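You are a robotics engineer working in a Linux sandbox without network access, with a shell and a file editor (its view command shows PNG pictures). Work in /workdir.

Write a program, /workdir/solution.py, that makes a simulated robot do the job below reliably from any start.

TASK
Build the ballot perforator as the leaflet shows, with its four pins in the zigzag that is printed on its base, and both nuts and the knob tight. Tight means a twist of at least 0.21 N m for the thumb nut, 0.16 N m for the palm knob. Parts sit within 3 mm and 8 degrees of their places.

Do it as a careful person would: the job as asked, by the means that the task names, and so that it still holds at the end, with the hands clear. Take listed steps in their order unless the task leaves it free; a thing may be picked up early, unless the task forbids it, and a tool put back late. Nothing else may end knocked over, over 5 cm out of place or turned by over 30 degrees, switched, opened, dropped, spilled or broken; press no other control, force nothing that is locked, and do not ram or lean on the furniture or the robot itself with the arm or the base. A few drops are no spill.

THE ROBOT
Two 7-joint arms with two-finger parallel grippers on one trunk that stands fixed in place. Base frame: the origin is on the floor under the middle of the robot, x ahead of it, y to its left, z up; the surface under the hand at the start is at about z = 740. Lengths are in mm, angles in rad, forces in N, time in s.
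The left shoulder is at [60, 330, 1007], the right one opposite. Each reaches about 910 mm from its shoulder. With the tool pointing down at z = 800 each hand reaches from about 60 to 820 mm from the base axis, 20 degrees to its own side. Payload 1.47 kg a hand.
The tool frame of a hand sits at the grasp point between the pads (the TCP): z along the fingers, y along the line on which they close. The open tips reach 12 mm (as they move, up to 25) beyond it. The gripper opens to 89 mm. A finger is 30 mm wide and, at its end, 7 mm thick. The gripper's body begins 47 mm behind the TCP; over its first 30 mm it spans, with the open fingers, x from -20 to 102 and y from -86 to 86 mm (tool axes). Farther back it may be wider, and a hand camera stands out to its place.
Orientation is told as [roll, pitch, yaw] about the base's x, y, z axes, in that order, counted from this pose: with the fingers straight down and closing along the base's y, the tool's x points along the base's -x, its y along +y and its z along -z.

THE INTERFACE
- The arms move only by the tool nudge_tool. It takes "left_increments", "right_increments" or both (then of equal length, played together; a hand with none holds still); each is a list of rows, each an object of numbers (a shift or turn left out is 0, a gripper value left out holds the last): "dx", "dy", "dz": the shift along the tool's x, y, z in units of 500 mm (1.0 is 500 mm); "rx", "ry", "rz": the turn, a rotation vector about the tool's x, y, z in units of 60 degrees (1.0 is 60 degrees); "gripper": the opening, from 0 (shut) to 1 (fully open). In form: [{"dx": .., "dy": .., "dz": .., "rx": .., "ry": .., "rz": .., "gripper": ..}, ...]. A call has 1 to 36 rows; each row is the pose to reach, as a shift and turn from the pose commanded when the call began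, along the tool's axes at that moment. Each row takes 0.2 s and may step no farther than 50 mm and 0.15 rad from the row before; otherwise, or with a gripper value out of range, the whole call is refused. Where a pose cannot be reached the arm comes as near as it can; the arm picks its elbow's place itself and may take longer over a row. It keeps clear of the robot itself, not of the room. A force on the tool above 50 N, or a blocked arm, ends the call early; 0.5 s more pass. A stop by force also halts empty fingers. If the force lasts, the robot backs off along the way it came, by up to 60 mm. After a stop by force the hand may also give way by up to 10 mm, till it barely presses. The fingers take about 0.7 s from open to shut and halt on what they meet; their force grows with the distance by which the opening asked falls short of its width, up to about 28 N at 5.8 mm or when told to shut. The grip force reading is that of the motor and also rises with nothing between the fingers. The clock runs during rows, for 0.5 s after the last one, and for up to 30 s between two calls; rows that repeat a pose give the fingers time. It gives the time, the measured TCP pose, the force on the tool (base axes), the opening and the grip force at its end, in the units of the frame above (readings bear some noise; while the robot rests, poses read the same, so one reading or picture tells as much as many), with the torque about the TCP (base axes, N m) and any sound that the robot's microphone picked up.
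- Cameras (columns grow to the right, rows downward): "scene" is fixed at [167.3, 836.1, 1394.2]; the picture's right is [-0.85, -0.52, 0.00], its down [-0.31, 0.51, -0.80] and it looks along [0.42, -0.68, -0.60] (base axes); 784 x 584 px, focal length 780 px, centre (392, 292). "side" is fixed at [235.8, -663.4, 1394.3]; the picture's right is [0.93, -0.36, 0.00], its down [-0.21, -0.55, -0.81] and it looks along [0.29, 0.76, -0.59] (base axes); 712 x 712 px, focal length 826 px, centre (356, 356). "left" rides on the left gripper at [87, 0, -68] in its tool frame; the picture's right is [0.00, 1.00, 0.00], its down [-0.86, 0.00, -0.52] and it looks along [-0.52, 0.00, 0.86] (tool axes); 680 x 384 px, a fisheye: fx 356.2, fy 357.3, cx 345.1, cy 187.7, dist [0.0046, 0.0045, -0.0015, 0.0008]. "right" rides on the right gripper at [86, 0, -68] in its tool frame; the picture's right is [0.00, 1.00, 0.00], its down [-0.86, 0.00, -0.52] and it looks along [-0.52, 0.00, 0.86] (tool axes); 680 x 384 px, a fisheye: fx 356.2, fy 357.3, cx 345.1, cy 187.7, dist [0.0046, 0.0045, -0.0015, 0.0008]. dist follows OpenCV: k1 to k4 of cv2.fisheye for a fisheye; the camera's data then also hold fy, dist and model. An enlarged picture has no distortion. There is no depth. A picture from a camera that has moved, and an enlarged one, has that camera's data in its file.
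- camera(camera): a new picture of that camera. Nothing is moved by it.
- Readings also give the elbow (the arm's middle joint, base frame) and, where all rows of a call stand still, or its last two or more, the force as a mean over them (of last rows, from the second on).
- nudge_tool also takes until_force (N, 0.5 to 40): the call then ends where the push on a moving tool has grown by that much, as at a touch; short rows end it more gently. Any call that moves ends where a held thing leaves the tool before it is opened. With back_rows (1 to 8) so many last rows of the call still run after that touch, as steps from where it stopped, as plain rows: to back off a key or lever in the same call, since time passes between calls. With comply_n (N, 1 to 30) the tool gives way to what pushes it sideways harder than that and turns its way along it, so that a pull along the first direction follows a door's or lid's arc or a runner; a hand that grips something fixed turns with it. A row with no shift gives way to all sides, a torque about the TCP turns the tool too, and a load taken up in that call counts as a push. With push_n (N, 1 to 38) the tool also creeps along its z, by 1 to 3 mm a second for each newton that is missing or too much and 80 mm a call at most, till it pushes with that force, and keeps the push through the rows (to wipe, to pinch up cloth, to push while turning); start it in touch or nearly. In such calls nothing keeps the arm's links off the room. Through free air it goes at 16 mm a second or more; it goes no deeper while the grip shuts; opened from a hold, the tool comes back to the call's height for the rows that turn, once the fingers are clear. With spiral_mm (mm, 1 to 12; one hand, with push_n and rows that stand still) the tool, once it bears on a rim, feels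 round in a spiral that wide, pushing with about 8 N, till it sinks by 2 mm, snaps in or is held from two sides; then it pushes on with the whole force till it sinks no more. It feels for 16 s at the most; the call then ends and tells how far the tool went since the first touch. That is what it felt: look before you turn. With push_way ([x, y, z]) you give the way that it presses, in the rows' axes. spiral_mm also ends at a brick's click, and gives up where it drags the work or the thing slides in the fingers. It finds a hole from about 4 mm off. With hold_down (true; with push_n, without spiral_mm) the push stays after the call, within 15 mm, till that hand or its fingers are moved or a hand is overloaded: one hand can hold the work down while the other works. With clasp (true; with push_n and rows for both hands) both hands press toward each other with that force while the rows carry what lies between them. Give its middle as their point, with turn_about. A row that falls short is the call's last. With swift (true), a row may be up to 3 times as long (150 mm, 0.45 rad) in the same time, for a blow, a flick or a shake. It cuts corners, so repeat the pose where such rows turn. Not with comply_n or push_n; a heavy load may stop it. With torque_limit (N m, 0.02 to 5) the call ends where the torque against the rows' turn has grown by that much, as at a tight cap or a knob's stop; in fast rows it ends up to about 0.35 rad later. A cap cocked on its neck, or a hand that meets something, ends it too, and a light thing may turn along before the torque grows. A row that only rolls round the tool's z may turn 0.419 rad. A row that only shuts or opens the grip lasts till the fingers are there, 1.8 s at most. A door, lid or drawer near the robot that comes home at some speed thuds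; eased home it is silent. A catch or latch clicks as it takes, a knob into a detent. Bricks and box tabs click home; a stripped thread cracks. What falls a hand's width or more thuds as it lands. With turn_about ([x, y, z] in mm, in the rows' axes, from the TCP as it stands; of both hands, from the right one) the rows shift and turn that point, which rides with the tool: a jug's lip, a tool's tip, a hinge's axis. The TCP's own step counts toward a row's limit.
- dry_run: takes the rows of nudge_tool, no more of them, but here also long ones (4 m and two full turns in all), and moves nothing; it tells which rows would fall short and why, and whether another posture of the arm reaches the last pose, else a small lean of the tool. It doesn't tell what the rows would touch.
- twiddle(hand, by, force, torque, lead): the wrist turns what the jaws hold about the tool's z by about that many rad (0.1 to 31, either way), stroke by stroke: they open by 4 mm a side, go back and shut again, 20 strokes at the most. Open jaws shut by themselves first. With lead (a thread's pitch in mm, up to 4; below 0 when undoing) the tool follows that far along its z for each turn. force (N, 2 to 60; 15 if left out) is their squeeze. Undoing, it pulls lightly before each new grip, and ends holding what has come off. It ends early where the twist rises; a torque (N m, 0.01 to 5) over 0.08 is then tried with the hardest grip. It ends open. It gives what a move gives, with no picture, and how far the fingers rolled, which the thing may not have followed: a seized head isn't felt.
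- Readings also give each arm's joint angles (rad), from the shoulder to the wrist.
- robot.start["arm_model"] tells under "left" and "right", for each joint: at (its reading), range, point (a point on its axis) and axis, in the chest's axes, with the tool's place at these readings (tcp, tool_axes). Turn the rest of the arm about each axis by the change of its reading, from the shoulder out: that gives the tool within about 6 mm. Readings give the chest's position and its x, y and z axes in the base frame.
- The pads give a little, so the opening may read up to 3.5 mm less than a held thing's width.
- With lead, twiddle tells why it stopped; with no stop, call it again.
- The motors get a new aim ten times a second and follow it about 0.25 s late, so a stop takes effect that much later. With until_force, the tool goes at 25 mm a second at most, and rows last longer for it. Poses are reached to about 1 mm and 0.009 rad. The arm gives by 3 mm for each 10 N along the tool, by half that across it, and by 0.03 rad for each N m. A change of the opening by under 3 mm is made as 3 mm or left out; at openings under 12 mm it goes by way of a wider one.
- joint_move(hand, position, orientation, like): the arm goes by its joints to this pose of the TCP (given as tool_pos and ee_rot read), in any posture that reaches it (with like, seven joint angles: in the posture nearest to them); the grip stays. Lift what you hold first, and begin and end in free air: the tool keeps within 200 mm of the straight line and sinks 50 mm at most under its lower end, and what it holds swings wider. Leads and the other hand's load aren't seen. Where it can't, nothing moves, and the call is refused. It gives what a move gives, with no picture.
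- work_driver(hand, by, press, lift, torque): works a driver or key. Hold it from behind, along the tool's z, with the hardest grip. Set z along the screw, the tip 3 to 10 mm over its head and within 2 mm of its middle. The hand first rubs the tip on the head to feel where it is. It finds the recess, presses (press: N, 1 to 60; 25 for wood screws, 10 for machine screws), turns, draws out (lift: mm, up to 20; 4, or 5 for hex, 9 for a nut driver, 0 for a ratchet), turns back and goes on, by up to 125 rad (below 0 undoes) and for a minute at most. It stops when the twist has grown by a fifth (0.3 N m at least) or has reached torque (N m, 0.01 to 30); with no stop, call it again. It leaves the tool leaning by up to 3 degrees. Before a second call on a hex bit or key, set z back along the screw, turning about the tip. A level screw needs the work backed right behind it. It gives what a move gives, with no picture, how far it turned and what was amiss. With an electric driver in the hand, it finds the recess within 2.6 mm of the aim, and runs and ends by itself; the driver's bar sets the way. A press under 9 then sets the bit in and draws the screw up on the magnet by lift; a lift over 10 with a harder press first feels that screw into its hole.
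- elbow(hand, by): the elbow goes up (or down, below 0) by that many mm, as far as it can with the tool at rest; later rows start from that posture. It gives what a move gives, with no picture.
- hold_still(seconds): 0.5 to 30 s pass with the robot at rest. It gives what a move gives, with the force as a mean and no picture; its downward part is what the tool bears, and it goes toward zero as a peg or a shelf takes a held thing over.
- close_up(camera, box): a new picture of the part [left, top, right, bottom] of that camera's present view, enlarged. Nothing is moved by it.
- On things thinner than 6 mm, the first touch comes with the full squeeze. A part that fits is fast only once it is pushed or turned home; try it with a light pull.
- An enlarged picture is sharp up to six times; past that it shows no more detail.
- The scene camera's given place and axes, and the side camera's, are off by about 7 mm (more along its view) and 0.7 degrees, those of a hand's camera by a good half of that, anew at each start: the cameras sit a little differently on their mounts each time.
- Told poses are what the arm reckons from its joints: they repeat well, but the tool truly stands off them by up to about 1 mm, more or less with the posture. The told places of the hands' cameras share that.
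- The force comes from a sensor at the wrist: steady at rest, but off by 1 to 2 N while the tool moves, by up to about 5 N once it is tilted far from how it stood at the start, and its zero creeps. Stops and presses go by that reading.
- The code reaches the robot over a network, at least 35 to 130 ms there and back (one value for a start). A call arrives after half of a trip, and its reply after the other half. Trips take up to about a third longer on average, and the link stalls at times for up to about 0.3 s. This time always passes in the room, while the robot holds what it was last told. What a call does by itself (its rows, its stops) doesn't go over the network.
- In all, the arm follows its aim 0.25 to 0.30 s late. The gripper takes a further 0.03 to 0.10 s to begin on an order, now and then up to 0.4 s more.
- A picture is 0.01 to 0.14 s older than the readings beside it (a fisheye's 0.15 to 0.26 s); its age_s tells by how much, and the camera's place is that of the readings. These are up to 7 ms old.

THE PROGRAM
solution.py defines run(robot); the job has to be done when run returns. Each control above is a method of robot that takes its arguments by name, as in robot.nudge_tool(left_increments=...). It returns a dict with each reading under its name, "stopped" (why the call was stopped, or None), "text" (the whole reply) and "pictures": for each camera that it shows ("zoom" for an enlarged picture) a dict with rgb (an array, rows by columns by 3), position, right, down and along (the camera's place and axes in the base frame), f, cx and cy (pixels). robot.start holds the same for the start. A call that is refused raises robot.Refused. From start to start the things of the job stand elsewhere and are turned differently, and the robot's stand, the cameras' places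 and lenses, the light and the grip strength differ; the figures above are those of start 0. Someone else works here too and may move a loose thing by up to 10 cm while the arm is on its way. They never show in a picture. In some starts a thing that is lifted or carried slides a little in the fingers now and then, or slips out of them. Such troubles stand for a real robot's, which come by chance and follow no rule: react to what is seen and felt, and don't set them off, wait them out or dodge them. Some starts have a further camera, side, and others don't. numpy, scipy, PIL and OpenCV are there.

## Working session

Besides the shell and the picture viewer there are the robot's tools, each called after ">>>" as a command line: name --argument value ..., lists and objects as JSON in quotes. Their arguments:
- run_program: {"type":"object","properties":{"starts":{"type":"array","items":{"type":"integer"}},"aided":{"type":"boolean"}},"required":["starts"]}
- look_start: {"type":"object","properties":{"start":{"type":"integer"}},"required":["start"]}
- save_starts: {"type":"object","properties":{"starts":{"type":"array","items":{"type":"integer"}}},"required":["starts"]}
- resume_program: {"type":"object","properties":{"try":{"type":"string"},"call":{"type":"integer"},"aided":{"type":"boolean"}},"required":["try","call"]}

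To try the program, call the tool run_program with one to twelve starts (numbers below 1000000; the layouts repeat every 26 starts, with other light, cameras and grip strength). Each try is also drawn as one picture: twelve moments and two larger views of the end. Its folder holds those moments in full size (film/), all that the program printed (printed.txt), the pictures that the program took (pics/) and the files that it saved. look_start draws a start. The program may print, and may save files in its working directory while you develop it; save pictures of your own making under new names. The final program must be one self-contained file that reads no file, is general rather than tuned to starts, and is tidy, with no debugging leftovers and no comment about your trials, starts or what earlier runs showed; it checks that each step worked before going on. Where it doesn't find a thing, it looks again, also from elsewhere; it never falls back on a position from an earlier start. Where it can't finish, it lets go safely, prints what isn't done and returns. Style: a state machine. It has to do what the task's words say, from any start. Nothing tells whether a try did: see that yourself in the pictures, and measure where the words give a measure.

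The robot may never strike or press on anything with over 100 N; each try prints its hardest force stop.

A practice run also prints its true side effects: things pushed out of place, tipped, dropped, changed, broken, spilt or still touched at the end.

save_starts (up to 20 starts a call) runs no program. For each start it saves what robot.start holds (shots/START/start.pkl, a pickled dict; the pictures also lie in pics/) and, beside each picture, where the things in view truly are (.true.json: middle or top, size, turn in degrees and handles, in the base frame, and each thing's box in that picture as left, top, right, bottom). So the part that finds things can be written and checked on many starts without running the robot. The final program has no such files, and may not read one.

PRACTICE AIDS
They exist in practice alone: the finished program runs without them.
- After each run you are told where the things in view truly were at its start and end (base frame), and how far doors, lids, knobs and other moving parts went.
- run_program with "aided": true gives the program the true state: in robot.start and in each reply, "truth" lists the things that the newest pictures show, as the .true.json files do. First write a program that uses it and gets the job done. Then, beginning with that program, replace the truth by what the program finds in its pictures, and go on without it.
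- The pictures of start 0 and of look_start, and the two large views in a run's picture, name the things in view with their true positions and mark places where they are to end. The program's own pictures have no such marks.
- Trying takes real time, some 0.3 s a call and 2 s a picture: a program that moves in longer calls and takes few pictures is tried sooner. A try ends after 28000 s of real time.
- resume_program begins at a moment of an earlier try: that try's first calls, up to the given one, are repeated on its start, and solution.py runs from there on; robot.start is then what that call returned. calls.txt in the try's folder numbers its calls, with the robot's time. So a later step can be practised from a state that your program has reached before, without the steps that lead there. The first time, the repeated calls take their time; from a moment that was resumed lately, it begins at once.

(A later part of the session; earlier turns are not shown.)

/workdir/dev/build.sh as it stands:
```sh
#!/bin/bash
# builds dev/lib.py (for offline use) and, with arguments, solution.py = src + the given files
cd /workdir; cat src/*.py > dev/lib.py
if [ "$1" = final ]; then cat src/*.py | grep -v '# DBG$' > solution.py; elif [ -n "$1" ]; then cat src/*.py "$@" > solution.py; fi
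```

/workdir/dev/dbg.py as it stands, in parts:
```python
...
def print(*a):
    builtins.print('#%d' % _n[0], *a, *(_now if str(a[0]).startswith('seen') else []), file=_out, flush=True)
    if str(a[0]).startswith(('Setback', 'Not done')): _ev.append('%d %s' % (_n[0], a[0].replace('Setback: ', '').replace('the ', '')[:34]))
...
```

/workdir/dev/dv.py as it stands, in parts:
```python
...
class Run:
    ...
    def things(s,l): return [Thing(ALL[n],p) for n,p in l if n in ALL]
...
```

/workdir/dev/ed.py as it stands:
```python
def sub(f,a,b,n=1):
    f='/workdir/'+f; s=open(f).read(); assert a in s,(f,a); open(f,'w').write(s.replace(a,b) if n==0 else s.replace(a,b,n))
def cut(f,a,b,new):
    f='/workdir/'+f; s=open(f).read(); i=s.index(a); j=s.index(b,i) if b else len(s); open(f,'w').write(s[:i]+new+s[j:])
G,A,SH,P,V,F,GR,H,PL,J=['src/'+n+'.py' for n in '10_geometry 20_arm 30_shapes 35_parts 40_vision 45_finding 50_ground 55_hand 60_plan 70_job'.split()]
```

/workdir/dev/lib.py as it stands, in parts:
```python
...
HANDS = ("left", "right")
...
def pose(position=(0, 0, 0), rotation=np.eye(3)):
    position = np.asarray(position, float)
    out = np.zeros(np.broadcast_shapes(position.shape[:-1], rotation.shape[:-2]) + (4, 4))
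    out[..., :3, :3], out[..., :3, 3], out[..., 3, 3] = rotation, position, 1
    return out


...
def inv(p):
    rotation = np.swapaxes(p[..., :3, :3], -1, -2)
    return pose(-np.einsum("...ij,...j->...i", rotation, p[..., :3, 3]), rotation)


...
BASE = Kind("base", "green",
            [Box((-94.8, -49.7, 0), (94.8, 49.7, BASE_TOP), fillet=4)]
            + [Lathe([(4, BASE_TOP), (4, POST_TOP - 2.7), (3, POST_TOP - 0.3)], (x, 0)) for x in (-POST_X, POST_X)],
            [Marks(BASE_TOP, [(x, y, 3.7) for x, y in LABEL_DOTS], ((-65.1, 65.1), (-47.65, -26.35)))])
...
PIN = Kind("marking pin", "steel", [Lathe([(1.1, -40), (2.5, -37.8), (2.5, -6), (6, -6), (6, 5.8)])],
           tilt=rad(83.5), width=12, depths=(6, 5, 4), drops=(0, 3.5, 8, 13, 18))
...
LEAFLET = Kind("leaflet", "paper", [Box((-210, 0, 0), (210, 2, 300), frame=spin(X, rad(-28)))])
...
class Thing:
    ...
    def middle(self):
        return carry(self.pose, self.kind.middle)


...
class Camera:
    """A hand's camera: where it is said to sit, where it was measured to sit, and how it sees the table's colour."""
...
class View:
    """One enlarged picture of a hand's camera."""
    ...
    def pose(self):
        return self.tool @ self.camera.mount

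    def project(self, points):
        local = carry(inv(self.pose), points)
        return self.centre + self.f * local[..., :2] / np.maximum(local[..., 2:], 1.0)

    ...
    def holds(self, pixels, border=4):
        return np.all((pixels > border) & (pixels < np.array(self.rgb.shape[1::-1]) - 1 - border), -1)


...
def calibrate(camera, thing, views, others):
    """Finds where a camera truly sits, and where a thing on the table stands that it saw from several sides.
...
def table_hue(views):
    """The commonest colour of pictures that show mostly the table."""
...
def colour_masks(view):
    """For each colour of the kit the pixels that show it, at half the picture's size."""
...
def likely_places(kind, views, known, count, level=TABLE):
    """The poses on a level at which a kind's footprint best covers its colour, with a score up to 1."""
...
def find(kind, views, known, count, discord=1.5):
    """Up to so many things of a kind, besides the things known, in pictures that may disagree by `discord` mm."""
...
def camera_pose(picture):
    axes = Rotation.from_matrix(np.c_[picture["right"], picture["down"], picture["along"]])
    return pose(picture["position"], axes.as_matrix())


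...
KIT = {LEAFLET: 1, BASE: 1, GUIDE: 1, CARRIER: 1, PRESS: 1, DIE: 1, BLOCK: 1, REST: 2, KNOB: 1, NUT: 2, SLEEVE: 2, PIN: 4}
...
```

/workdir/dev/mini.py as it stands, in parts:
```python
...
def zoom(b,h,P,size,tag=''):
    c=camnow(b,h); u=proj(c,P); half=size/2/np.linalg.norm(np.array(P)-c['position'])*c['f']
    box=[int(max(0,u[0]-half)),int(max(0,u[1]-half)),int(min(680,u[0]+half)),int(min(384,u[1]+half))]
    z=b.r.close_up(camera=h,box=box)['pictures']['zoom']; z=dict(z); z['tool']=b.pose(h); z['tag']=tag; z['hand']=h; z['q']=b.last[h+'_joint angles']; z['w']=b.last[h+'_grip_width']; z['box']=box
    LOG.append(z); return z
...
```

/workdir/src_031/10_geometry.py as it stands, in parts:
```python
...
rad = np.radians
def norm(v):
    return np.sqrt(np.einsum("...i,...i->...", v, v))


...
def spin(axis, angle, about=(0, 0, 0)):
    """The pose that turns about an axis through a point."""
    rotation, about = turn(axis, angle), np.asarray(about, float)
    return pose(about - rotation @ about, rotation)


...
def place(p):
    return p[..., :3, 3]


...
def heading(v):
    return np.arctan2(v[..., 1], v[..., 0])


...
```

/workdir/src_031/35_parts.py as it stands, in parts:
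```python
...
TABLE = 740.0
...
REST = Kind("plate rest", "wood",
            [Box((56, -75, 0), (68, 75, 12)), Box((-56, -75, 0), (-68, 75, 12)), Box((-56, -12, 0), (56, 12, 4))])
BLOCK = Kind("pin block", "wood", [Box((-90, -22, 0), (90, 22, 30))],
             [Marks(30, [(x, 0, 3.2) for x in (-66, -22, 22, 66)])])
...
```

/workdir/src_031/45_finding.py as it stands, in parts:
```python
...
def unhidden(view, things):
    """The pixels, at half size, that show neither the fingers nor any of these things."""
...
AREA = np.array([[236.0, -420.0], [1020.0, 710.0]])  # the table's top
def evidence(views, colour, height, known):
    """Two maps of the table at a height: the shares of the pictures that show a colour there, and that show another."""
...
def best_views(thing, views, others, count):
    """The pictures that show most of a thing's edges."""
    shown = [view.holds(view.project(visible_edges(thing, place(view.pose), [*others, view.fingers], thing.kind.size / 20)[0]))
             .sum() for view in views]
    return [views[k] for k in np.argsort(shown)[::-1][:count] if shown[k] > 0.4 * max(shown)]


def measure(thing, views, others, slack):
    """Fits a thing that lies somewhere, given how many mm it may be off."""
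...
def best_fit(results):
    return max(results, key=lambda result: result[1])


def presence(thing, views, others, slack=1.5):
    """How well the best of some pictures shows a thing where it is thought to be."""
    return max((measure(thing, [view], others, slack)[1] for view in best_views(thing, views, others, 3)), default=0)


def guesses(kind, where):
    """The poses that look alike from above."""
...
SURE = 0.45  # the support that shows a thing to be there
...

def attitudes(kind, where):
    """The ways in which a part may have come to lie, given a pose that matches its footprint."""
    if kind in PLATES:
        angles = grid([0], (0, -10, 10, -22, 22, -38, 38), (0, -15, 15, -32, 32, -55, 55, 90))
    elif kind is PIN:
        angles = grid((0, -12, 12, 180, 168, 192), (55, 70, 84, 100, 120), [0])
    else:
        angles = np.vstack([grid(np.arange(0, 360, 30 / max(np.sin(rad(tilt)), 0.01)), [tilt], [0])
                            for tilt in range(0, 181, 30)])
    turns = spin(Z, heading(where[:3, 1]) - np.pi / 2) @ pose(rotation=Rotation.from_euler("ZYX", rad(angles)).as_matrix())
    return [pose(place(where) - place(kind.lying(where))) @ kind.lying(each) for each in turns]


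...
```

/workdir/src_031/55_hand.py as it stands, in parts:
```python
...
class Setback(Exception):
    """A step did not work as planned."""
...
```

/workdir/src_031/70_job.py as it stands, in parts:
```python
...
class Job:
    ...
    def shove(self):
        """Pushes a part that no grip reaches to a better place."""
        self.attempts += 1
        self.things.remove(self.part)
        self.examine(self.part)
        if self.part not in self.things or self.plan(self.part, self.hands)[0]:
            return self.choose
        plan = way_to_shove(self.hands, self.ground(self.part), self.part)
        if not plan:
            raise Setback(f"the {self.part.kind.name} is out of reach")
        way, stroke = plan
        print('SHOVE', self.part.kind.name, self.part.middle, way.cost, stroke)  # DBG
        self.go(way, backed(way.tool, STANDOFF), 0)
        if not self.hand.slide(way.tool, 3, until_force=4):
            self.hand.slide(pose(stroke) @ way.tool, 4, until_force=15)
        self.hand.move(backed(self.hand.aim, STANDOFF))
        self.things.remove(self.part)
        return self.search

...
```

```bash
cd /workdir && cat > dev/pj.py <<'EOF'
"""Views from a plain run's pics/ (no calibration)"""
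from lib import *
import lib, json, glob, os, re, sys
np.set_printoptions(precision=2,suppress=True,linewidth=200)
class Plain:
    def __init__(s,name):
        s.dir='/workdir/runs/'+name
        s.files={int(os.path.basename(f)[:-10]):f for f in glob.glob(s.dir+'/pics/*_zoom.json')}
        s.N=sorted(s.files)
        a=np.c_[[0,1,0],[-0.857,0,-0.515],[-0.515,0,0.857]]
        m=pose((87,0,-68),Rotation.from_matrix(a).as_matrix())
        s.cams={h:Camera(m,m) for h in HANDS}
    def meta(s,n): return json.load(open(s.files[n]))
    def view(s,n,hand='left'):
        p=s.meta(n); p['rgb']=cv2.imread(s.files[n][:-4]+'png')[:,:,::-1].copy()
        v=View(p,s.cams[hand],camera_pose(p)@inv(s.cams[hand].told),89); v.n=n; return v
    def sweeps(s):
        W=[n for n in s.N if abs(s.meta(n)['position'][2]-1090)<4 and s.meta(n)['f']<520 and s.meta(n)['along'][2]<-0.99]
        return [W[k:k+15] for k in range(0,len(W),15)]
    def sweep(s,k):
        V=[s.view(n,'left' if i<9 else 'right') for i,n in enumerate(s.sweeps()[k])]
        if s.cams['left'].table_hue is None:
            V0=V if k==0 else [s.view(n,'left' if i<9 else 'right') for i,n in enumerate(s.sweeps()[0])]
            for c in s.cams.values(): c.table_hue=table_hue([v for v in V0 if v.camera is c])
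        return V
    def start(s):
        V=s.sweep(0); known=find(LEAFLET,V,[],1,4); known+=find(BASE,V,known,1,4); base=known[-1]
        C=[n for n in s.N if n>V[-1].n][:8]
        for h,ns in (('right',C[:4]),('left',C[4:])): print(calibrate(s.cams[h],base,[s.view(n,h) for n in ns],[]))
        return V,known
EOF
cd dev && cat > t_10012.py <<'EOF'
from pj import *
r=Plain('031_start10012'); print([ (w[0],len(w)) for w in r.sweeps()])
V,known=r.start()
print([c.table_hue for c in r.cams.values()])
for K in list(KIT)[2:]:
    if K is PIN:
        for w,s in likely_places(K,V,known,16): print('%.2f'%s,Thing(K,w).middle)
    Fo=find(K,V,known,KIT[K]); known+=Fo; print(K.name,[f.middle.round() for f in Fo])
P=np.array([440,167,745.]); tiles=[]
for v in V:
    p=v.project(P)
    if v.holds(p,30):
        x,y=p.astype(int); im=cv2.getRectSubPix(v.rgb,(120,120),(float(x),float(y))); m=cv2.getRectSubPix(cv2.resize(colour_masks(v)['steel'].astype(np.float32),None,fx=2,fy=2),(120,120),(float(x),float(y)))
        tiles.append(np.vstack([cv2.resize(im,None,fx=2.5,fy=2.5),cv2.resize(np.dstack([m*255]*3).astype(np.uint8),None,fx=2.5,fy=2.5)])); print(v.n,p)
cv2.imwrite('../v/a.png',np.hstack(tiles)[:,:,::-1])
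EOF
python t_10012.py
```

```text
[(4, 15), (372, 15), (454, 15), (554, 15), (668, 15), (748, 15), (816, 15), (873, 15), (928, 15)]
[0.27 0.19 0.19 0.41]
[0.24 0.44 0.17 0.35]
[array([ 0.13, -0.27], dtype=float32), array([ 0.06, -0.21], dtype=float32)]
guide plate [array([673., 402., 756.])]
pin plate [array([508., -63., 757.])]
press plate [array([612., -81., 762.])]
die plate [array([536., 400., 752.])]
pin block [array([779., 141., 754.])]
plate rest [array([629., 403., 747.]), array([566., -82., 746.])]
palm knob [array([ 687., -153.,  756.])]
thumb nut [array([ 658., -241.,  747.]), array([ 749., -304.,  747.])]
buffer sleeve [array([609., 267., 749.]), array([818., 455., 750.])]
0.76 [792.   300.   744.83]
0.69 [724.   286.   744.83]
0.66 [882.   322.   744.83]
0.64 [884.   340.   744.83]
0.64 [544.   220.   744.83]
0.59 [986.    16.   744.83]
0.57 [874.    88.   744.83]
0.56 [870.   -34.   744.83]
0.55 [870.    12.   744.83]
0.55 [870.    -4.   744.83]
0.54 [878.   162.   744.83]
0.54 [872.    46.   744.83]
0.53 [872.    72.   744.83]
0.53 [880.   294.   744.83]
0.52 [876.   146.   744.83]
0.51 [870.    30.   744.83]
marking pin [array([790., 300., 744.]), array([724., 287., 744.]), array([544., 221., 745.]), array([884., 342., 745.])]
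14 [603.26 555.4 ]
18 [605.21 307.65]
21 [313.23 308.93]
24 [314.37 555.74]
```

View /workdir/v/a.png

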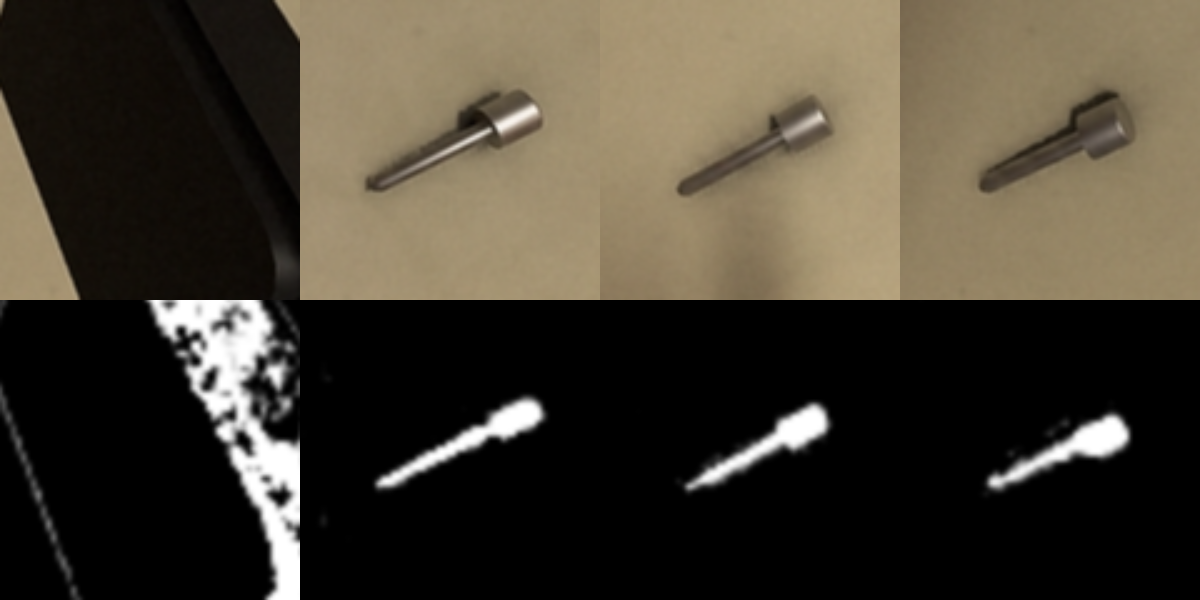

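```bash
cd /workdir/dev && cat > t_10012.py <<'EOF'
from pj import *
r=Plain('031_start10012')
V=r.sweep(0)
for w,s in likely_places(LEAFLET,V,[],4):
    t=Thing(LEAFLET,w); ch=best_views(t,V,[],3); w2,q=measure(t,ch,[],5); print('%.2f'%s,place(w),np.degrees(heading(w[:3,0])),place(w2),q,presence(Thing(LEAFLET,w2),ch,[],4))
print([(place(t.pose)) for t in find(LEAFLET,V,[],1,4)])
e=evidence(V,'paper',TABLE+20,[]); e2=evidence(V,'table',TABLE,[])
im=np.hstack([e[0],e2[0]])[::-1,::-1]*255
m=np.vstack([np.hstack([cv2.resize(v.rgb,(226,226)) for v in V[k:k+5]]) for k in (0,5,10)])
cv2.imwrite('../v/a.png',np.vstack([np.dstack([im]*3).astype(np.uint8),m[:,:,::-1]]))
EOF
python t_10012.py; grep -n "LEAFLET" ../src/*.py | cut -c1-220
```

```text
0.59 [703.3  270.   740.94] 90.0 [704.28 276.41 740.99] 0.22538428692751108 0.3462120059546989
0.56 [586.7   26.   740.94] -90.00000000000001 [589.69  34.66 740.93] 0.19721649528235735 0.29630252763976256
0.51 [864.97 158.21 740.94] -95.0 [878.85 155.93 740.99] 0.3932050246991234 0.502699342013839
0.40 [234.7  322.   740.94] -90.00000000000001 [233.2  326.77 740.95] 0.42167373205601716 0.7041110346403289
[array([233.2 , 326.77, 740.95])]
../src/35_parts.py:68:LEAFLET = Kind("leaflet", "paper", [Box((-210, 0, 0), (210, 2, 300), frame=spin(X, rad(-28)))])
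../src/45_finding.py:102:    for leaflet in (thing for thing in known if thing.kind is LEAFLET):
../src/45_finding.py:103:        cells = (carry(leaflet.pose, LEAFLET.hull * (1.03, 1.5, 1))[:, :2] - AREA[0]) / CELL
../src/45_finding.py:199:    return [thing for thing in things if thing.kind.colour in (kind.colour, LEAFLET.colour)]
../src/70_job.py:3:KIT = {LEAFLET: 1, BASE: 1, GUIDE: 1, CARRIER: 1, PRESS: 1, DIE: 1, BLOCK: 1, REST: 2, KNOB: 1, NUT: 2, SLEEVE: 2, PIN: 4}
../src/70_job.py:239:        self.things = find(LEAFLET, self.views, [], 1, discord=4)
../src/70_job.py:270:                       if thing.kind in (LEAFLET, BASE) or presence(thing, self.views, self.around()) > SURE]
../src/70_job.py:271:        for kind in (LEAFLET, BLOCK, REST):
```

View /workdir/v/a.png

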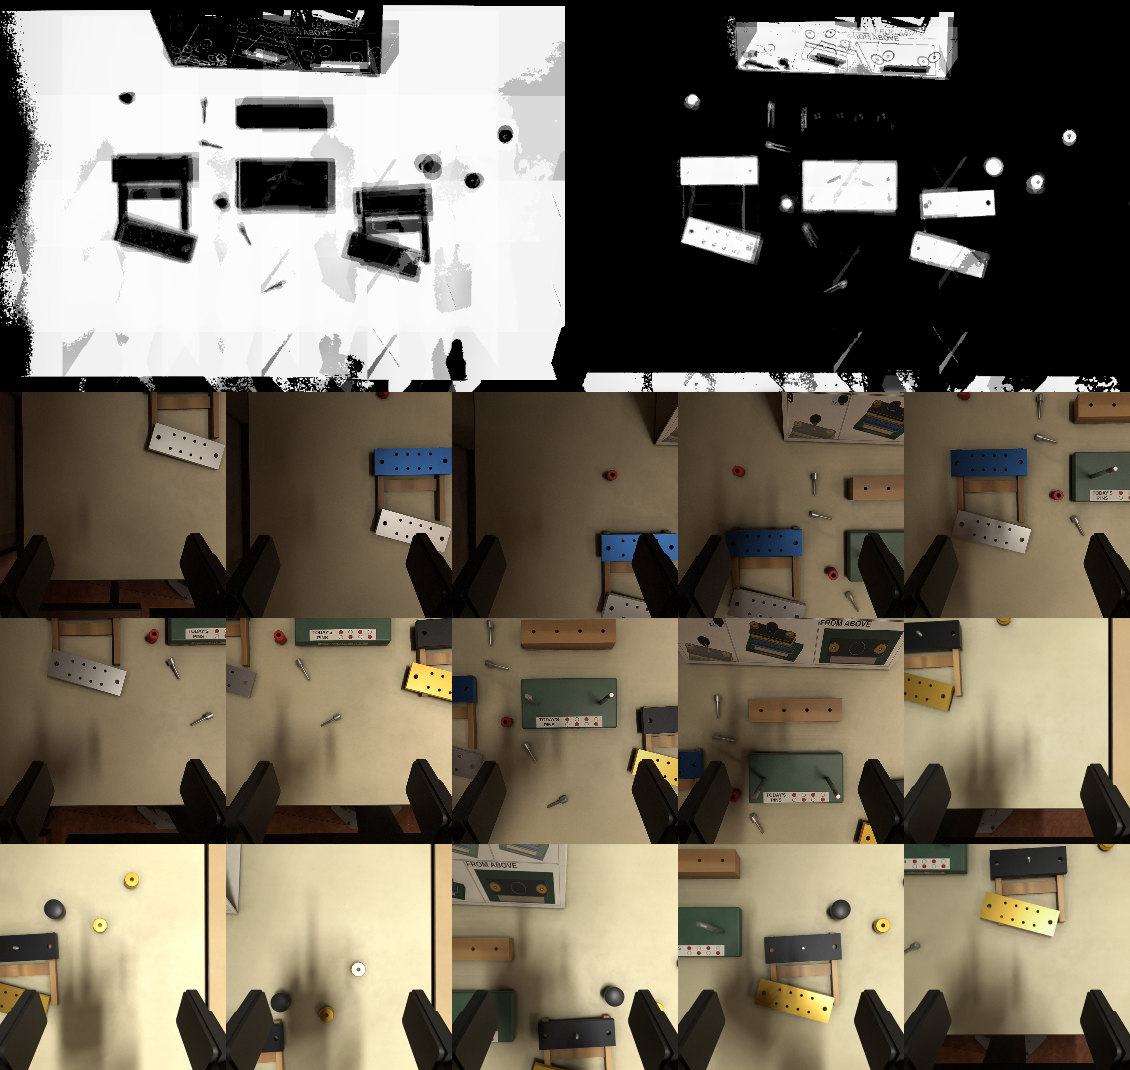

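```bash
cd /workdir/dev; cat > allsv.py <<'EOF'
from snap import *
from pj import Plain
import os
def names():
    return [os.path.basename(d) for p in ('021','022','026','027','028','029','03?') for d in sorted(glob.glob(f'/workdir/runs/{p}_*')) if os.path.exists(d+'/dbg.pkl') or len(glob.glob(d+'/pics/*zoom.png'))>30]
def survey(name):
    if os.path.exists(f'/workdir/runs/{name}/dbg.pkl'):
        r=Run(name); N=[n for n,v in r.d['views'].items() if v['by']=='sweep'][:15]
        for c in r.cams.values(): c.mount=c.told
        return [r.view(n) for n in N]
    return Plain(name).sweep(0)
EOF
cat > t_leaf.py <<'EOF'
from allsv import *
def coverage(thing,views):
    areas=[unhidden(v,[])-unhidden(v,[thing]) for v in views]
    return sum((a*colour_masks(v)[thing.kind.colour]).sum() for a,v in zip(areas,views))/(sum(a.sum() for a in areas)+1)
for name in names()[int(sys.argv[1])::int(sys.argv[2])]:
    V=survey(name); out=[]
    for w,s in likely_places(LEAFLET,V,[],8):
        out.append((coverage(Thing(LEAFLET,w),V),s,*place(w)[:2],np.degrees(heading(w[:3,0])),len(out)))
    out.sort(reverse=True); F=find(LEAFLET,V,[],1,4)
    print(name,int(name.split('start')[1])%26,' | '.join('c%.2f s%.2f %d,%d %d #%d'%o for o in out[:2]),'FOUND',*[(place(f.pose)[:2].round(),round(np.degrees(heading(f.pose[:3,0])))) for f in F],flush=True)
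EOF
nproc; for i in 0 1 2; do OMP_NUM_THREADS=1 python t_leaf.py $i 3 > /tmp/leaf$i.txt 2>&1 & done; wait; cat /tmp/leaf?.txt | sed 's/array//g; s/_start/:/' | sort -k2 -n
```

```text
2
022:0 0 c0.71 s0.60 802,170 -90 #0 | c0.47 s0.36 804,14 -90 #4 FOUND (([817., 171.]), -89)
031:10010 0 c0.74 s0.60 808,168 -90 #0 | c0.47 s0.33 808,12 -90 #6 FOUND (([821., 178.]), -90)
022:1 1 c0.72 s0.50 820,140 -90 #0 | c0.45 s0.38 822,296 -90 #3 FOUND (([826., 149.]), -91)
031:10011 1 c0.66 s0.46 806,144 -90 #0 | c0.46 s0.30 818,306 -95 #5 FOUND (([819., 147.]), -91)
022:2 2 c0.75 s0.55 856,138 -90 #2 | c0.51 s0.41 868,300 -95 #3 FOUND (([874., 135.]), -90)
028:28 2 c0.77 s0.39 234,492 -90 #3 | c0.75 s0.35 234,326 -90 #6 FOUND (([875., 155.]), -92)
031:10012 2 c0.85 s0.40 236,488 -90 #4 | c0.79 s0.40 234,322 -90 #3 FOUND (([233., 327.]), -90)
022:3 3 c0.74 s0.65 784,202 -90 #0 | c0.50 s0.37 784,46 -90 #4 FOUND (([795., 200.]), -90)
028:29 3 c0.75 s0.64 784,204 -90 #0 | c0.51 s0.38 784,48 -90 #3 FOUND (([795., 206.]), -90)
031:10013 3 c0.75 s0.61 780,214 -90 #0 | c0.53 s0.37 780,58 -90 #3 FOUND (([793., 213.]), -90)
026:4 4 c0.70 s0.53 814,231 -85 #0 | c0.51 s0.33 826,75 -85 #4 FOUND (([827., 237.]), -86)
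026:5 5 c0.69 s0.53 812,234 -90 #0 | c0.49 s0.31 820,72 -90 #5 FOUND (([824., 232.]), -89)
028:32 6 c0.74 s0.66 778,218 -90 #0 | c0.51 s0.39 778,62 -90 #2 FOUND (([789., 225.]), -91)
030:5050 6 c0.76 s0.62 784,226 -90 #0 | c0.52 s0.36 782,70 -90 #3 FOUND (([797., 223.]), -90)
022:7 7 c0.72 s0.58 798,146 -90 #0 | c0.51 s0.37 796,-9 -90 #3 FOUND (([813., 154.]), -90)
030:6065 7 c0.72 s0.60 798,144 -90 #0 | c0.51 s0.42 798,-11 -90 #1 FOUND (([813., 142.]), -90)
026:8 8 c0.82 s0.71 816,178 -90 #0 | c0.55 s0.44 816,18 -90 #1 FOUND (([822., 179.]), -90)
026:9 9 c0.73 s0.33 1018,-83 0 #7 | c0.68 s0.50 810,146 -90 #1 FOUND (([824., 143.]), -89)
030:2011 9 c0.70 s0.56 806,130 -90 #0 | c0.44 s0.33 808,-25 -90 #5 FOUND (([820., 127.]), -89)
022:10 10 c0.81 s0.72 852,142 -90 #0 | c0.51 s0.44 852,-13 -90 #1 FOUND (([861., 141.]), -90)
028:36 10 c0.82 s0.73 852,140 -90 #0 | c0.54 s0.36 850,296 -90 #4 FOUND (([859., 138.]), -90)
031:10020 10 c0.82 s0.70 846,142 -90 #0 | c0.54 s0.37 846,298 -90 #4 FOUND (([859., 141.]), -90)
028:37 11 c0.74 s0.61 820,270 -90 #0 | c0.54 s0.40 822,426 -90 #3 FOUND (([826., 276.]), -91)
031:10021 11 c0.78 s0.67 822,274 -90 #0 | c0.56 s0.42 824,430 -90 #1 FOUND (([832., 273.]), -91)
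026:12 12 c0.63 s0.48 806,152 -90 #1 | c0.50 s0.31 851,-22 -75 #6 FOUND (([821., 150.]), -88)
026:13 13 c0.76 s0.60 822,130 -90 #0 | c0.47 s0.35 820,-25 -90 #4 FOUND (([832., 133.]), -88)
030:9009 13 c0.71 s0.60 822,128 -90 #0 | c0.46 s0.38 822,284 -90 #2 FOUND (([829., 124.]), -88)
026:14 14 c0.77 s0.55 822,140 -90 #0 | c0.46 s0.39 822,296 -90 #1 FOUND (([827., 139.]), -91)
030:9010 14 c0.71 s0.51 810,150 -95 #0 | c0.46 s0.30 822,306 -95 #6 FOUND (([823., 149.]), -92)
027:15 15 c0.77 s0.31 1010,-89 0 #7 | c0.74 s0.57 780,124 -90 #0 FOUND (([793., 127.]), -89)
027:16 16 c0.72 s0.57 792,94 -90 #0 | c0.49 s0.35 981,-62 90 #4 FOUND (([806.,  94.]), -89)
021:17 17 c0.73 s0.60 814,203 -85 #0 | c0.48 s0.40 822,40 -90 #2 FOUND (([824., 211.]), -88)
026:17 17 c0.73 s0.59 814,203 -85 #0 | c0.50 s0.40 822,52 -90 #2 FOUND (([824., 211.]), -88)
027:17 17 c0.72 s0.60 812,205 -85 #0 | c0.49 s0.40 822,48 -90 #2 FOUND (([829., 213.]), -85)
028:43 17 c0.73 s0.60 814,213 -85 #0 | c0.52 s0.38 826,57 -85 #3 FOUND (([827., 216.]), -86)
031:10027 17 c0.68 s0.52 814,213 -85 #1 | c0.47 s0.29 826,57 -85 #6 FOUND (([828., 219.]), -86)
027:18 18 c0.71 s0.56 816,135 -85 #0 | c0.45 s0.38 822,-13 -90 #3 FOUND (([827., 131.]), -88)
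028:18 18 c0.71 s0.56 816,137 -85 #0 | c0.46 s0.38 822,-11 -90 #3 FOUND (([827., 140.]), -88)
031:10028 18 c0.71 s0.47 812,137 -85 #0 | c0.46 s0.34 820,-15 -90 #3 FOUND (([826., 148.]), -87)
027:19 19 c0.75 s0.59 782,92 -90 #0 | c0.53 s0.38 985,-64 90 #4 FOUND (([794.,  93.]), -90)
030:9015 19 c0.75 s0.59 780,96 -90 #1 | c0.49 s0.37 782,-73 -90 #3 FOUND (([795.,  96.]), -90)
021:20 20 c0.69 s0.55 800,108 -90 #0 | c0.45 s0.36 800,264 -90 #4 FOUND (([815., 111.]), -88)
030:9016 20 c0.71 s0.62 804,110 -90 #0 | c0.46 s0.39 804,266 -90 #2 FOUND (([817., 107.]), -88)
021:21 21 c0.68 s0.47 802,134 -90 #1 | c0.46 s0.35 804,-21 -90 #2 FOUND (([820., 140.]), -88)
021:22 22 c0.79 s0.71 826,122 -90 #0 | c0.49 s0.44 826,-33 -90 #1 FOUND (([831., 123.]), -89)
027:23 23 c0.76 s0.51 802,110 -90 #0 | c0.51 s0.36 983,-46 90 #4 FOUND (([815., 120.]), -90)
030:9019 23 c0.74 s0.51 810,122 -90 #0 | c0.51 s0.35 985,-34 90 #3 FOUND (([818., 121.]), -90)
027:24 24 c0.79 s0.72 868,226 -90 #0 | c0.54 s0.36 866,382 -90 #4 FOUND (([877., 227.]), -89)
027:25 25 c0.75 s0.50 816,122 -90 #0 | c0.48 s0.32 816,278 -90 #5 FOUND (([826., 120.]), -89)
028:51 25 c0.77 s0.56 820,122 -90 #0 | c0.49 s0.37 822,-33 -90 #1 FOUND (([830., 117.]), -89)
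```

```bash
cd /workdir/dev && python - <<'EOF'
from ed import *
sub(F, '''def attitudes(kind, where):''', '''def coverage(thing, views):
    """The share of a thing's outline in the pictures that has its colour."""
    areas = [unhidden(view, []) - unhidden(view, [thing]) for view in views]
    coloured = [area * colour_masks(view)[thing.kind.colour] for area, view in zip(areas, views)]
    return sum(map(np.sum, coloured)) / (sum(map(np.sum, areas)) + 1)


def find_leaflet(views):
    """The leaflet, which faces the robot from the far half of the table; None if it is not to be seen."""
    leaflets = [Thing(LEAFLET, where) for where, _ in likely_places(LEAFLET, views, [], 10)
                if where[0, 3] > AREA[:, 0].mean() and where[0, 1] > 0.8]
    leaflet, share = best_fit([(None, 0), *((leaflet, coverage(leaflet, views)) for leaflet in leaflets)])
    if share < SURE:
        return None
    return Thing(LEAFLET, measure(leaflet, best_views(leaflet, views, [], 3), [], 5)[0])


def attitudes(kind, where):''')
sub(J, '''        self.things = find(LEAFLET, self.views, [], 1, discord=4)
        self.things += find(BASE, self.views, self.things, 1, discord=4)
''', '''        leaflet = find_leaflet(self.views)
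        if not leaflet:
            raise Setback("the leaflet is not to be seen")
        self.things = [leaflet, *find(BASE, self.views, [leaflet], 1, discord=4)]
''')
sub(J, "for kind in (LEAFLET, BLOCK, REST):", "for kind in (BLOCK, REST):")
sub(J, '''        if not plan:
            raise Setback(f"the {self.part.kind.name} is out of reach")
        way, stroke''', '''        if not plan:
            self.things.remove(self.part)
            self.blanks.append(self.part.middle)
            raise Setback(f"the {self.part.kind.name} is out of reach")
        way, stroke''')
EOF
cd .. && dev/build.sh && cd dev && cat > t_leaf.py <<'EOF'
from allsv import *
for name in names()[int(sys.argv[1])::int(sys.argv[2])]:
    V=survey(name); f=find_leaflet(V); old=find(LEAFLET,V,[],1,4); out=[]
    for w,s in likely_places(BASE,V,[f],4):
        ch=best_views(Thing(BASE,w),V,[f],3); w,_=best_fit(measure(Thing(BASE,g),ch,[f],5) for g in guesses(BASE,w)); out.append((s,presence(Thing(BASE,w),ch,[f],4)))
        if len(out)==2: break
    print(name,int(name.split('start')[1])%26,place(f.pose)[:2].round(),round(np.degrees(heading(f.pose[:3,0]))),'c%.2f'%coverage(f,V),'d%.0f'%norm(place(old[0].pose)-place(f.pose)),'base',*['%.2f/%.2f'%o for o in out],flush=True)
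EOF
for i in 0 1; do OMP_NUM_THREADS=1 python t_leaf.py $i 2 > /tmp/leaf$i.txt 2>&1 & done; wait; cat /tmp/leaf[01].txt | sed 's/array//g; s/_start/:/' | sort -k2 -n
```

```text
022:0 0 [817. 171.] -89 c0.81 d0 base 0.64/0.76 0.34/0.32
031:10010 0 [821. 178.] -90 c0.82 d0 base 0.67/0.77 0.34/0.29
022:1 1 [826. 149.] -91 c0.75 d0 base 0.61/0.79 0.28/0.26
031:10011 1 [819. 147.] -91 c0.75 d0 base 0.67/0.72 0.27/0.13
022:2 2 [874. 135.] -90 c0.85 d0 base 0.65/0.75 0.34/0.31
028:28 2 [875. 155.] -92 c0.73 d0 base 0.76/0.63 0.35/0.42
031:10012 2 [879. 156.] -95 c0.78 d668 base 0.72/0.80 0.33/0.23
022:3 3 [795. 200.] -90 c0.81 d0 base 0.71/0.71 0.34/0.36
028:29 3 [795. 206.] -90 c0.82 d0 base 0.69/0.69 0.34/0.23
031:10013 3 [793. 213.] -90 c0.84 d0 base 0.62/0.63 0.35/0.27
026:4 4 [827. 237.] -86 c0.79 d0 base 0.66/0.76 0.34/0.25
026:5 5 [824. 232.] -89 c0.79 d0 base 0.78/0.67 0.36/0.29
028:32 6 [789. 225.] -91 c0.79 d0 base 0.71/0.70 0.35/0.27
030:5050 6 [797. 223.] -90 c0.84 d0 base 0.73/0.61 0.36/0.33
022:7 7 [813. 154.] -90 c0.82 d0 base 0.66/0.63 0.33/0.23
030:6065 7 [813. 142.] -90 c0.82 d0 base 0.64/0.56 0.34/0.20
026:8 8 [822. 179.] -90 c0.85 d0 base 0.65/0.59 0.34/0.31
026:9 9 [824. 143.] -89 c0.79 d0 base 0.75/0.70 0.30/0.28
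030:2011 9 [820. 127.] -89 c0.80 d0 base 0.68/0.73 0.28/0.22
022:10 10 [861. 141.] -90 c0.85 d0 base 0.65/0.75 0.35/0.22
028:36 10 [859. 138.] -90 c0.87 d0 base 0.62/0.69 0.33/0.22
031:10020 10 [859. 141.] -90 c0.89 d0 base 0.66/0.65 0.35/0.26
028:37 11 [826. 276.] -91 c0.78 d0 base 0.75/0.75 0.35/0.31
031:10021 11 [832. 273.] -91 c0.86 d0 base 0.59/0.69 0.33/0.20
026:12 12 [821. 150.] -88 c0.73 d0 base 0.70/0.81 0.34/0.28
026:13 13 [832. 133.] -88 c0.83 d0 base 0.64/0.76 0.28/0.34
030:9009 13 [829. 124.] -88 c0.76 d0 base 0.59/0.54 0.26/0.19
026:14 14 [827. 139.] -91 c0.80 d0 base 0.62/0.81 0.31/0.37
030:9010 14 [823. 149.] -92 c0.81 d0 base 0.65/0.64 0.33/0.20
027:15 15 [793. 127.] -89 c0.82 d0 base 0.65/0.68 0.34/0.34
027:16 16 [806.  94.] -89 c0.81 d0 base 0.64/0.66 0.34/0.24
021:17 17 [824. 211.] -88 c0.82 d0 base 0.63/0.74 0.35/0.28
026:17 17 [824. 211.] -88 c0.82 d0 base 0.63/0.74 0.34/0.31
027:17 17 [829. 213.] -85 c0.84 d0 base 0.64/0.74 0.35/0.25
028:43 17 [827. 216.] -86 c0.82 d0 base 0.72/0.61 0.35/0.35
031:10027 17 [828. 219.] -86 c0.77 d0 base 0.72/0.76 0.34/0.30
027:18 18 [827. 131.] -88 c0.78 d0 base 0.75/0.67 0.35/0.23
028:18 18 [827. 140.] -88 c0.79 d0 base 0.75/0.68 0.35/0.22
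031:10028 18 [826. 148.] -87 c0.82 d0 base 0.62/0.64 0.34/0.31
027:19 19 [794.  93.] -90 c0.82 d0 base 0.66/0.73 0.34/0.23
030:9015 19 [795.  96.] -90 c0.85 d0 base 0.61/0.64 0.34/0.30
021:20 20 [815. 111.] -88 c0.80 d0 base 0.72/0.79 0.35/0.25
030:9016 20 [817. 107.] -88 c0.80 d0 base 0.65/0.50 0.34/0.15
021:21 21 [820. 140.] -88 c0.80 d0 base 0.63/0.57 0.32/0.26
021:22 22 [831. 123.] -89 c0.83 d0 base 0.69/0.74 0.36/0.27
027:23 23 [815. 120.] -90 c0.86 d0 base 0.67/0.81 0.36/0.27
030:9019 23 [818. 121.] -90 c0.79 d0 base 0.70/0.55 0.34/0.32
027:24 24 [877. 227.] -89 c0.84 d0 base 0.61/0.77 0.35/0.27
027:25 25 [826. 120.] -89 c0.83 d0 base 0.63/0.63 0.33/0.24
028:51 25 [830. 117.] -89 c0.84 d0 base 0.64/0.64 0.34/0.27
```

```bash
cd /workdir/dev && python - <<'EOF'
from ed import *
sub(F, '''    return Thing(LEAFLET, measure(leaflet, best_views(leaflet, views, [], 3), [], 5)[0])
''', '''    chosen = best_views(leaflet, views, [], 3)
    starts = leaflet.pose @ pose(10 * Y) @ spin(Z, rad([0, -4, 4]))
    return Thing(LEAFLET, best_fit(measure(Thing(LEAFLET, start), chosen, [], 5) for start in starts)[0])
''')
EOF
cd .. && dev/build.sh && cd dev && cat > t_leaf.py <<'EOF'
from allsv import *
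for name in names()[int(sys.argv[1])::int(sys.argv[2])]:
    V=survey(name); f=find_leaflet(V)
    print(int(name.split('start')[1])%26,*place(f.pose)[:2].round().astype(int),round(np.degrees(heading(f.pose[:3,0]))),'c%.2f'%coverage(f,V),flush=True)
EOF
for i in 0 1; do OMP_NUM_THREADS=1 python t_leaf.py $i 2 > /tmp/leaf$i.txt 2>&1 & done; wait; cat /tmp/leaf[01].txt | sort -n | paste - - - - -
```

```text
0 817 171 -89 c0.81	0 821 177 -90 c0.82	1 819 156 -91 c0.75	1 826 149 -91 c0.75	2 874 136 -92 c0.86
2 875 155 -92 c0.73	2 878 154 -92 c0.79	3 795 206 -90 c0.82	3 797 214 -89 c0.86	3 800 198 -90 c0.85
4 824 234 -88 c0.78	5 824 232 -89 c0.79	6 789 225 -91 c0.79	6 797 223 -90 c0.84	7 818 141 -90 c0.87
7 818 144 -90 c0.86	8 827 178 -90 c0.88	9 820 127 -89 c0.80	9 828 142 -89 c0.83	10 859 141 -90 c0.89
10 860 138 -90 c0.87	10 861 141 -90 c0.85	11 826 276 -91 c0.78	11 832 273 -91 c0.86	12 821 158 -88 c0.72
13 829 124 -88 c0.76	13 838 138 -88 c0.86	14 823 148 -92 c0.81	14 831 139 -91 c0.84	15 798 127 -89 c0.86
16 806 94 -89 c0.81	17 824 211 -88 c0.81	17 824 211 -88 c0.82	17 826 218 -87 c0.77	17 829 211 -88 c0.86
17 829 219 -88 c0.84	18 827 140 -88 c0.79	18 830 148 -88 c0.85	18 832 140 -88 c0.84	19 795 96 -90 c0.85
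19 799 92 -89 c0.85	20 818 109 -87 c0.82	20 823 107 -88 c0.85	21 821 139 -88 c0.82	22 836 123 -89 c0.87
23 815 110 -90 c0.85	23 818 121 -90 c0.79	24 877 227 -89 c0.84	25 826 120 -89 c0.83	25 830 117 -89 c0.84
```

```bash
cd /workdir && dev/build.sh dev/dbg.py && python -c "import solution"; echo ok; df -h /workdir | tail -1
```

```text
ok
/dev/vda        252G  4.4G   77G   6% /
```

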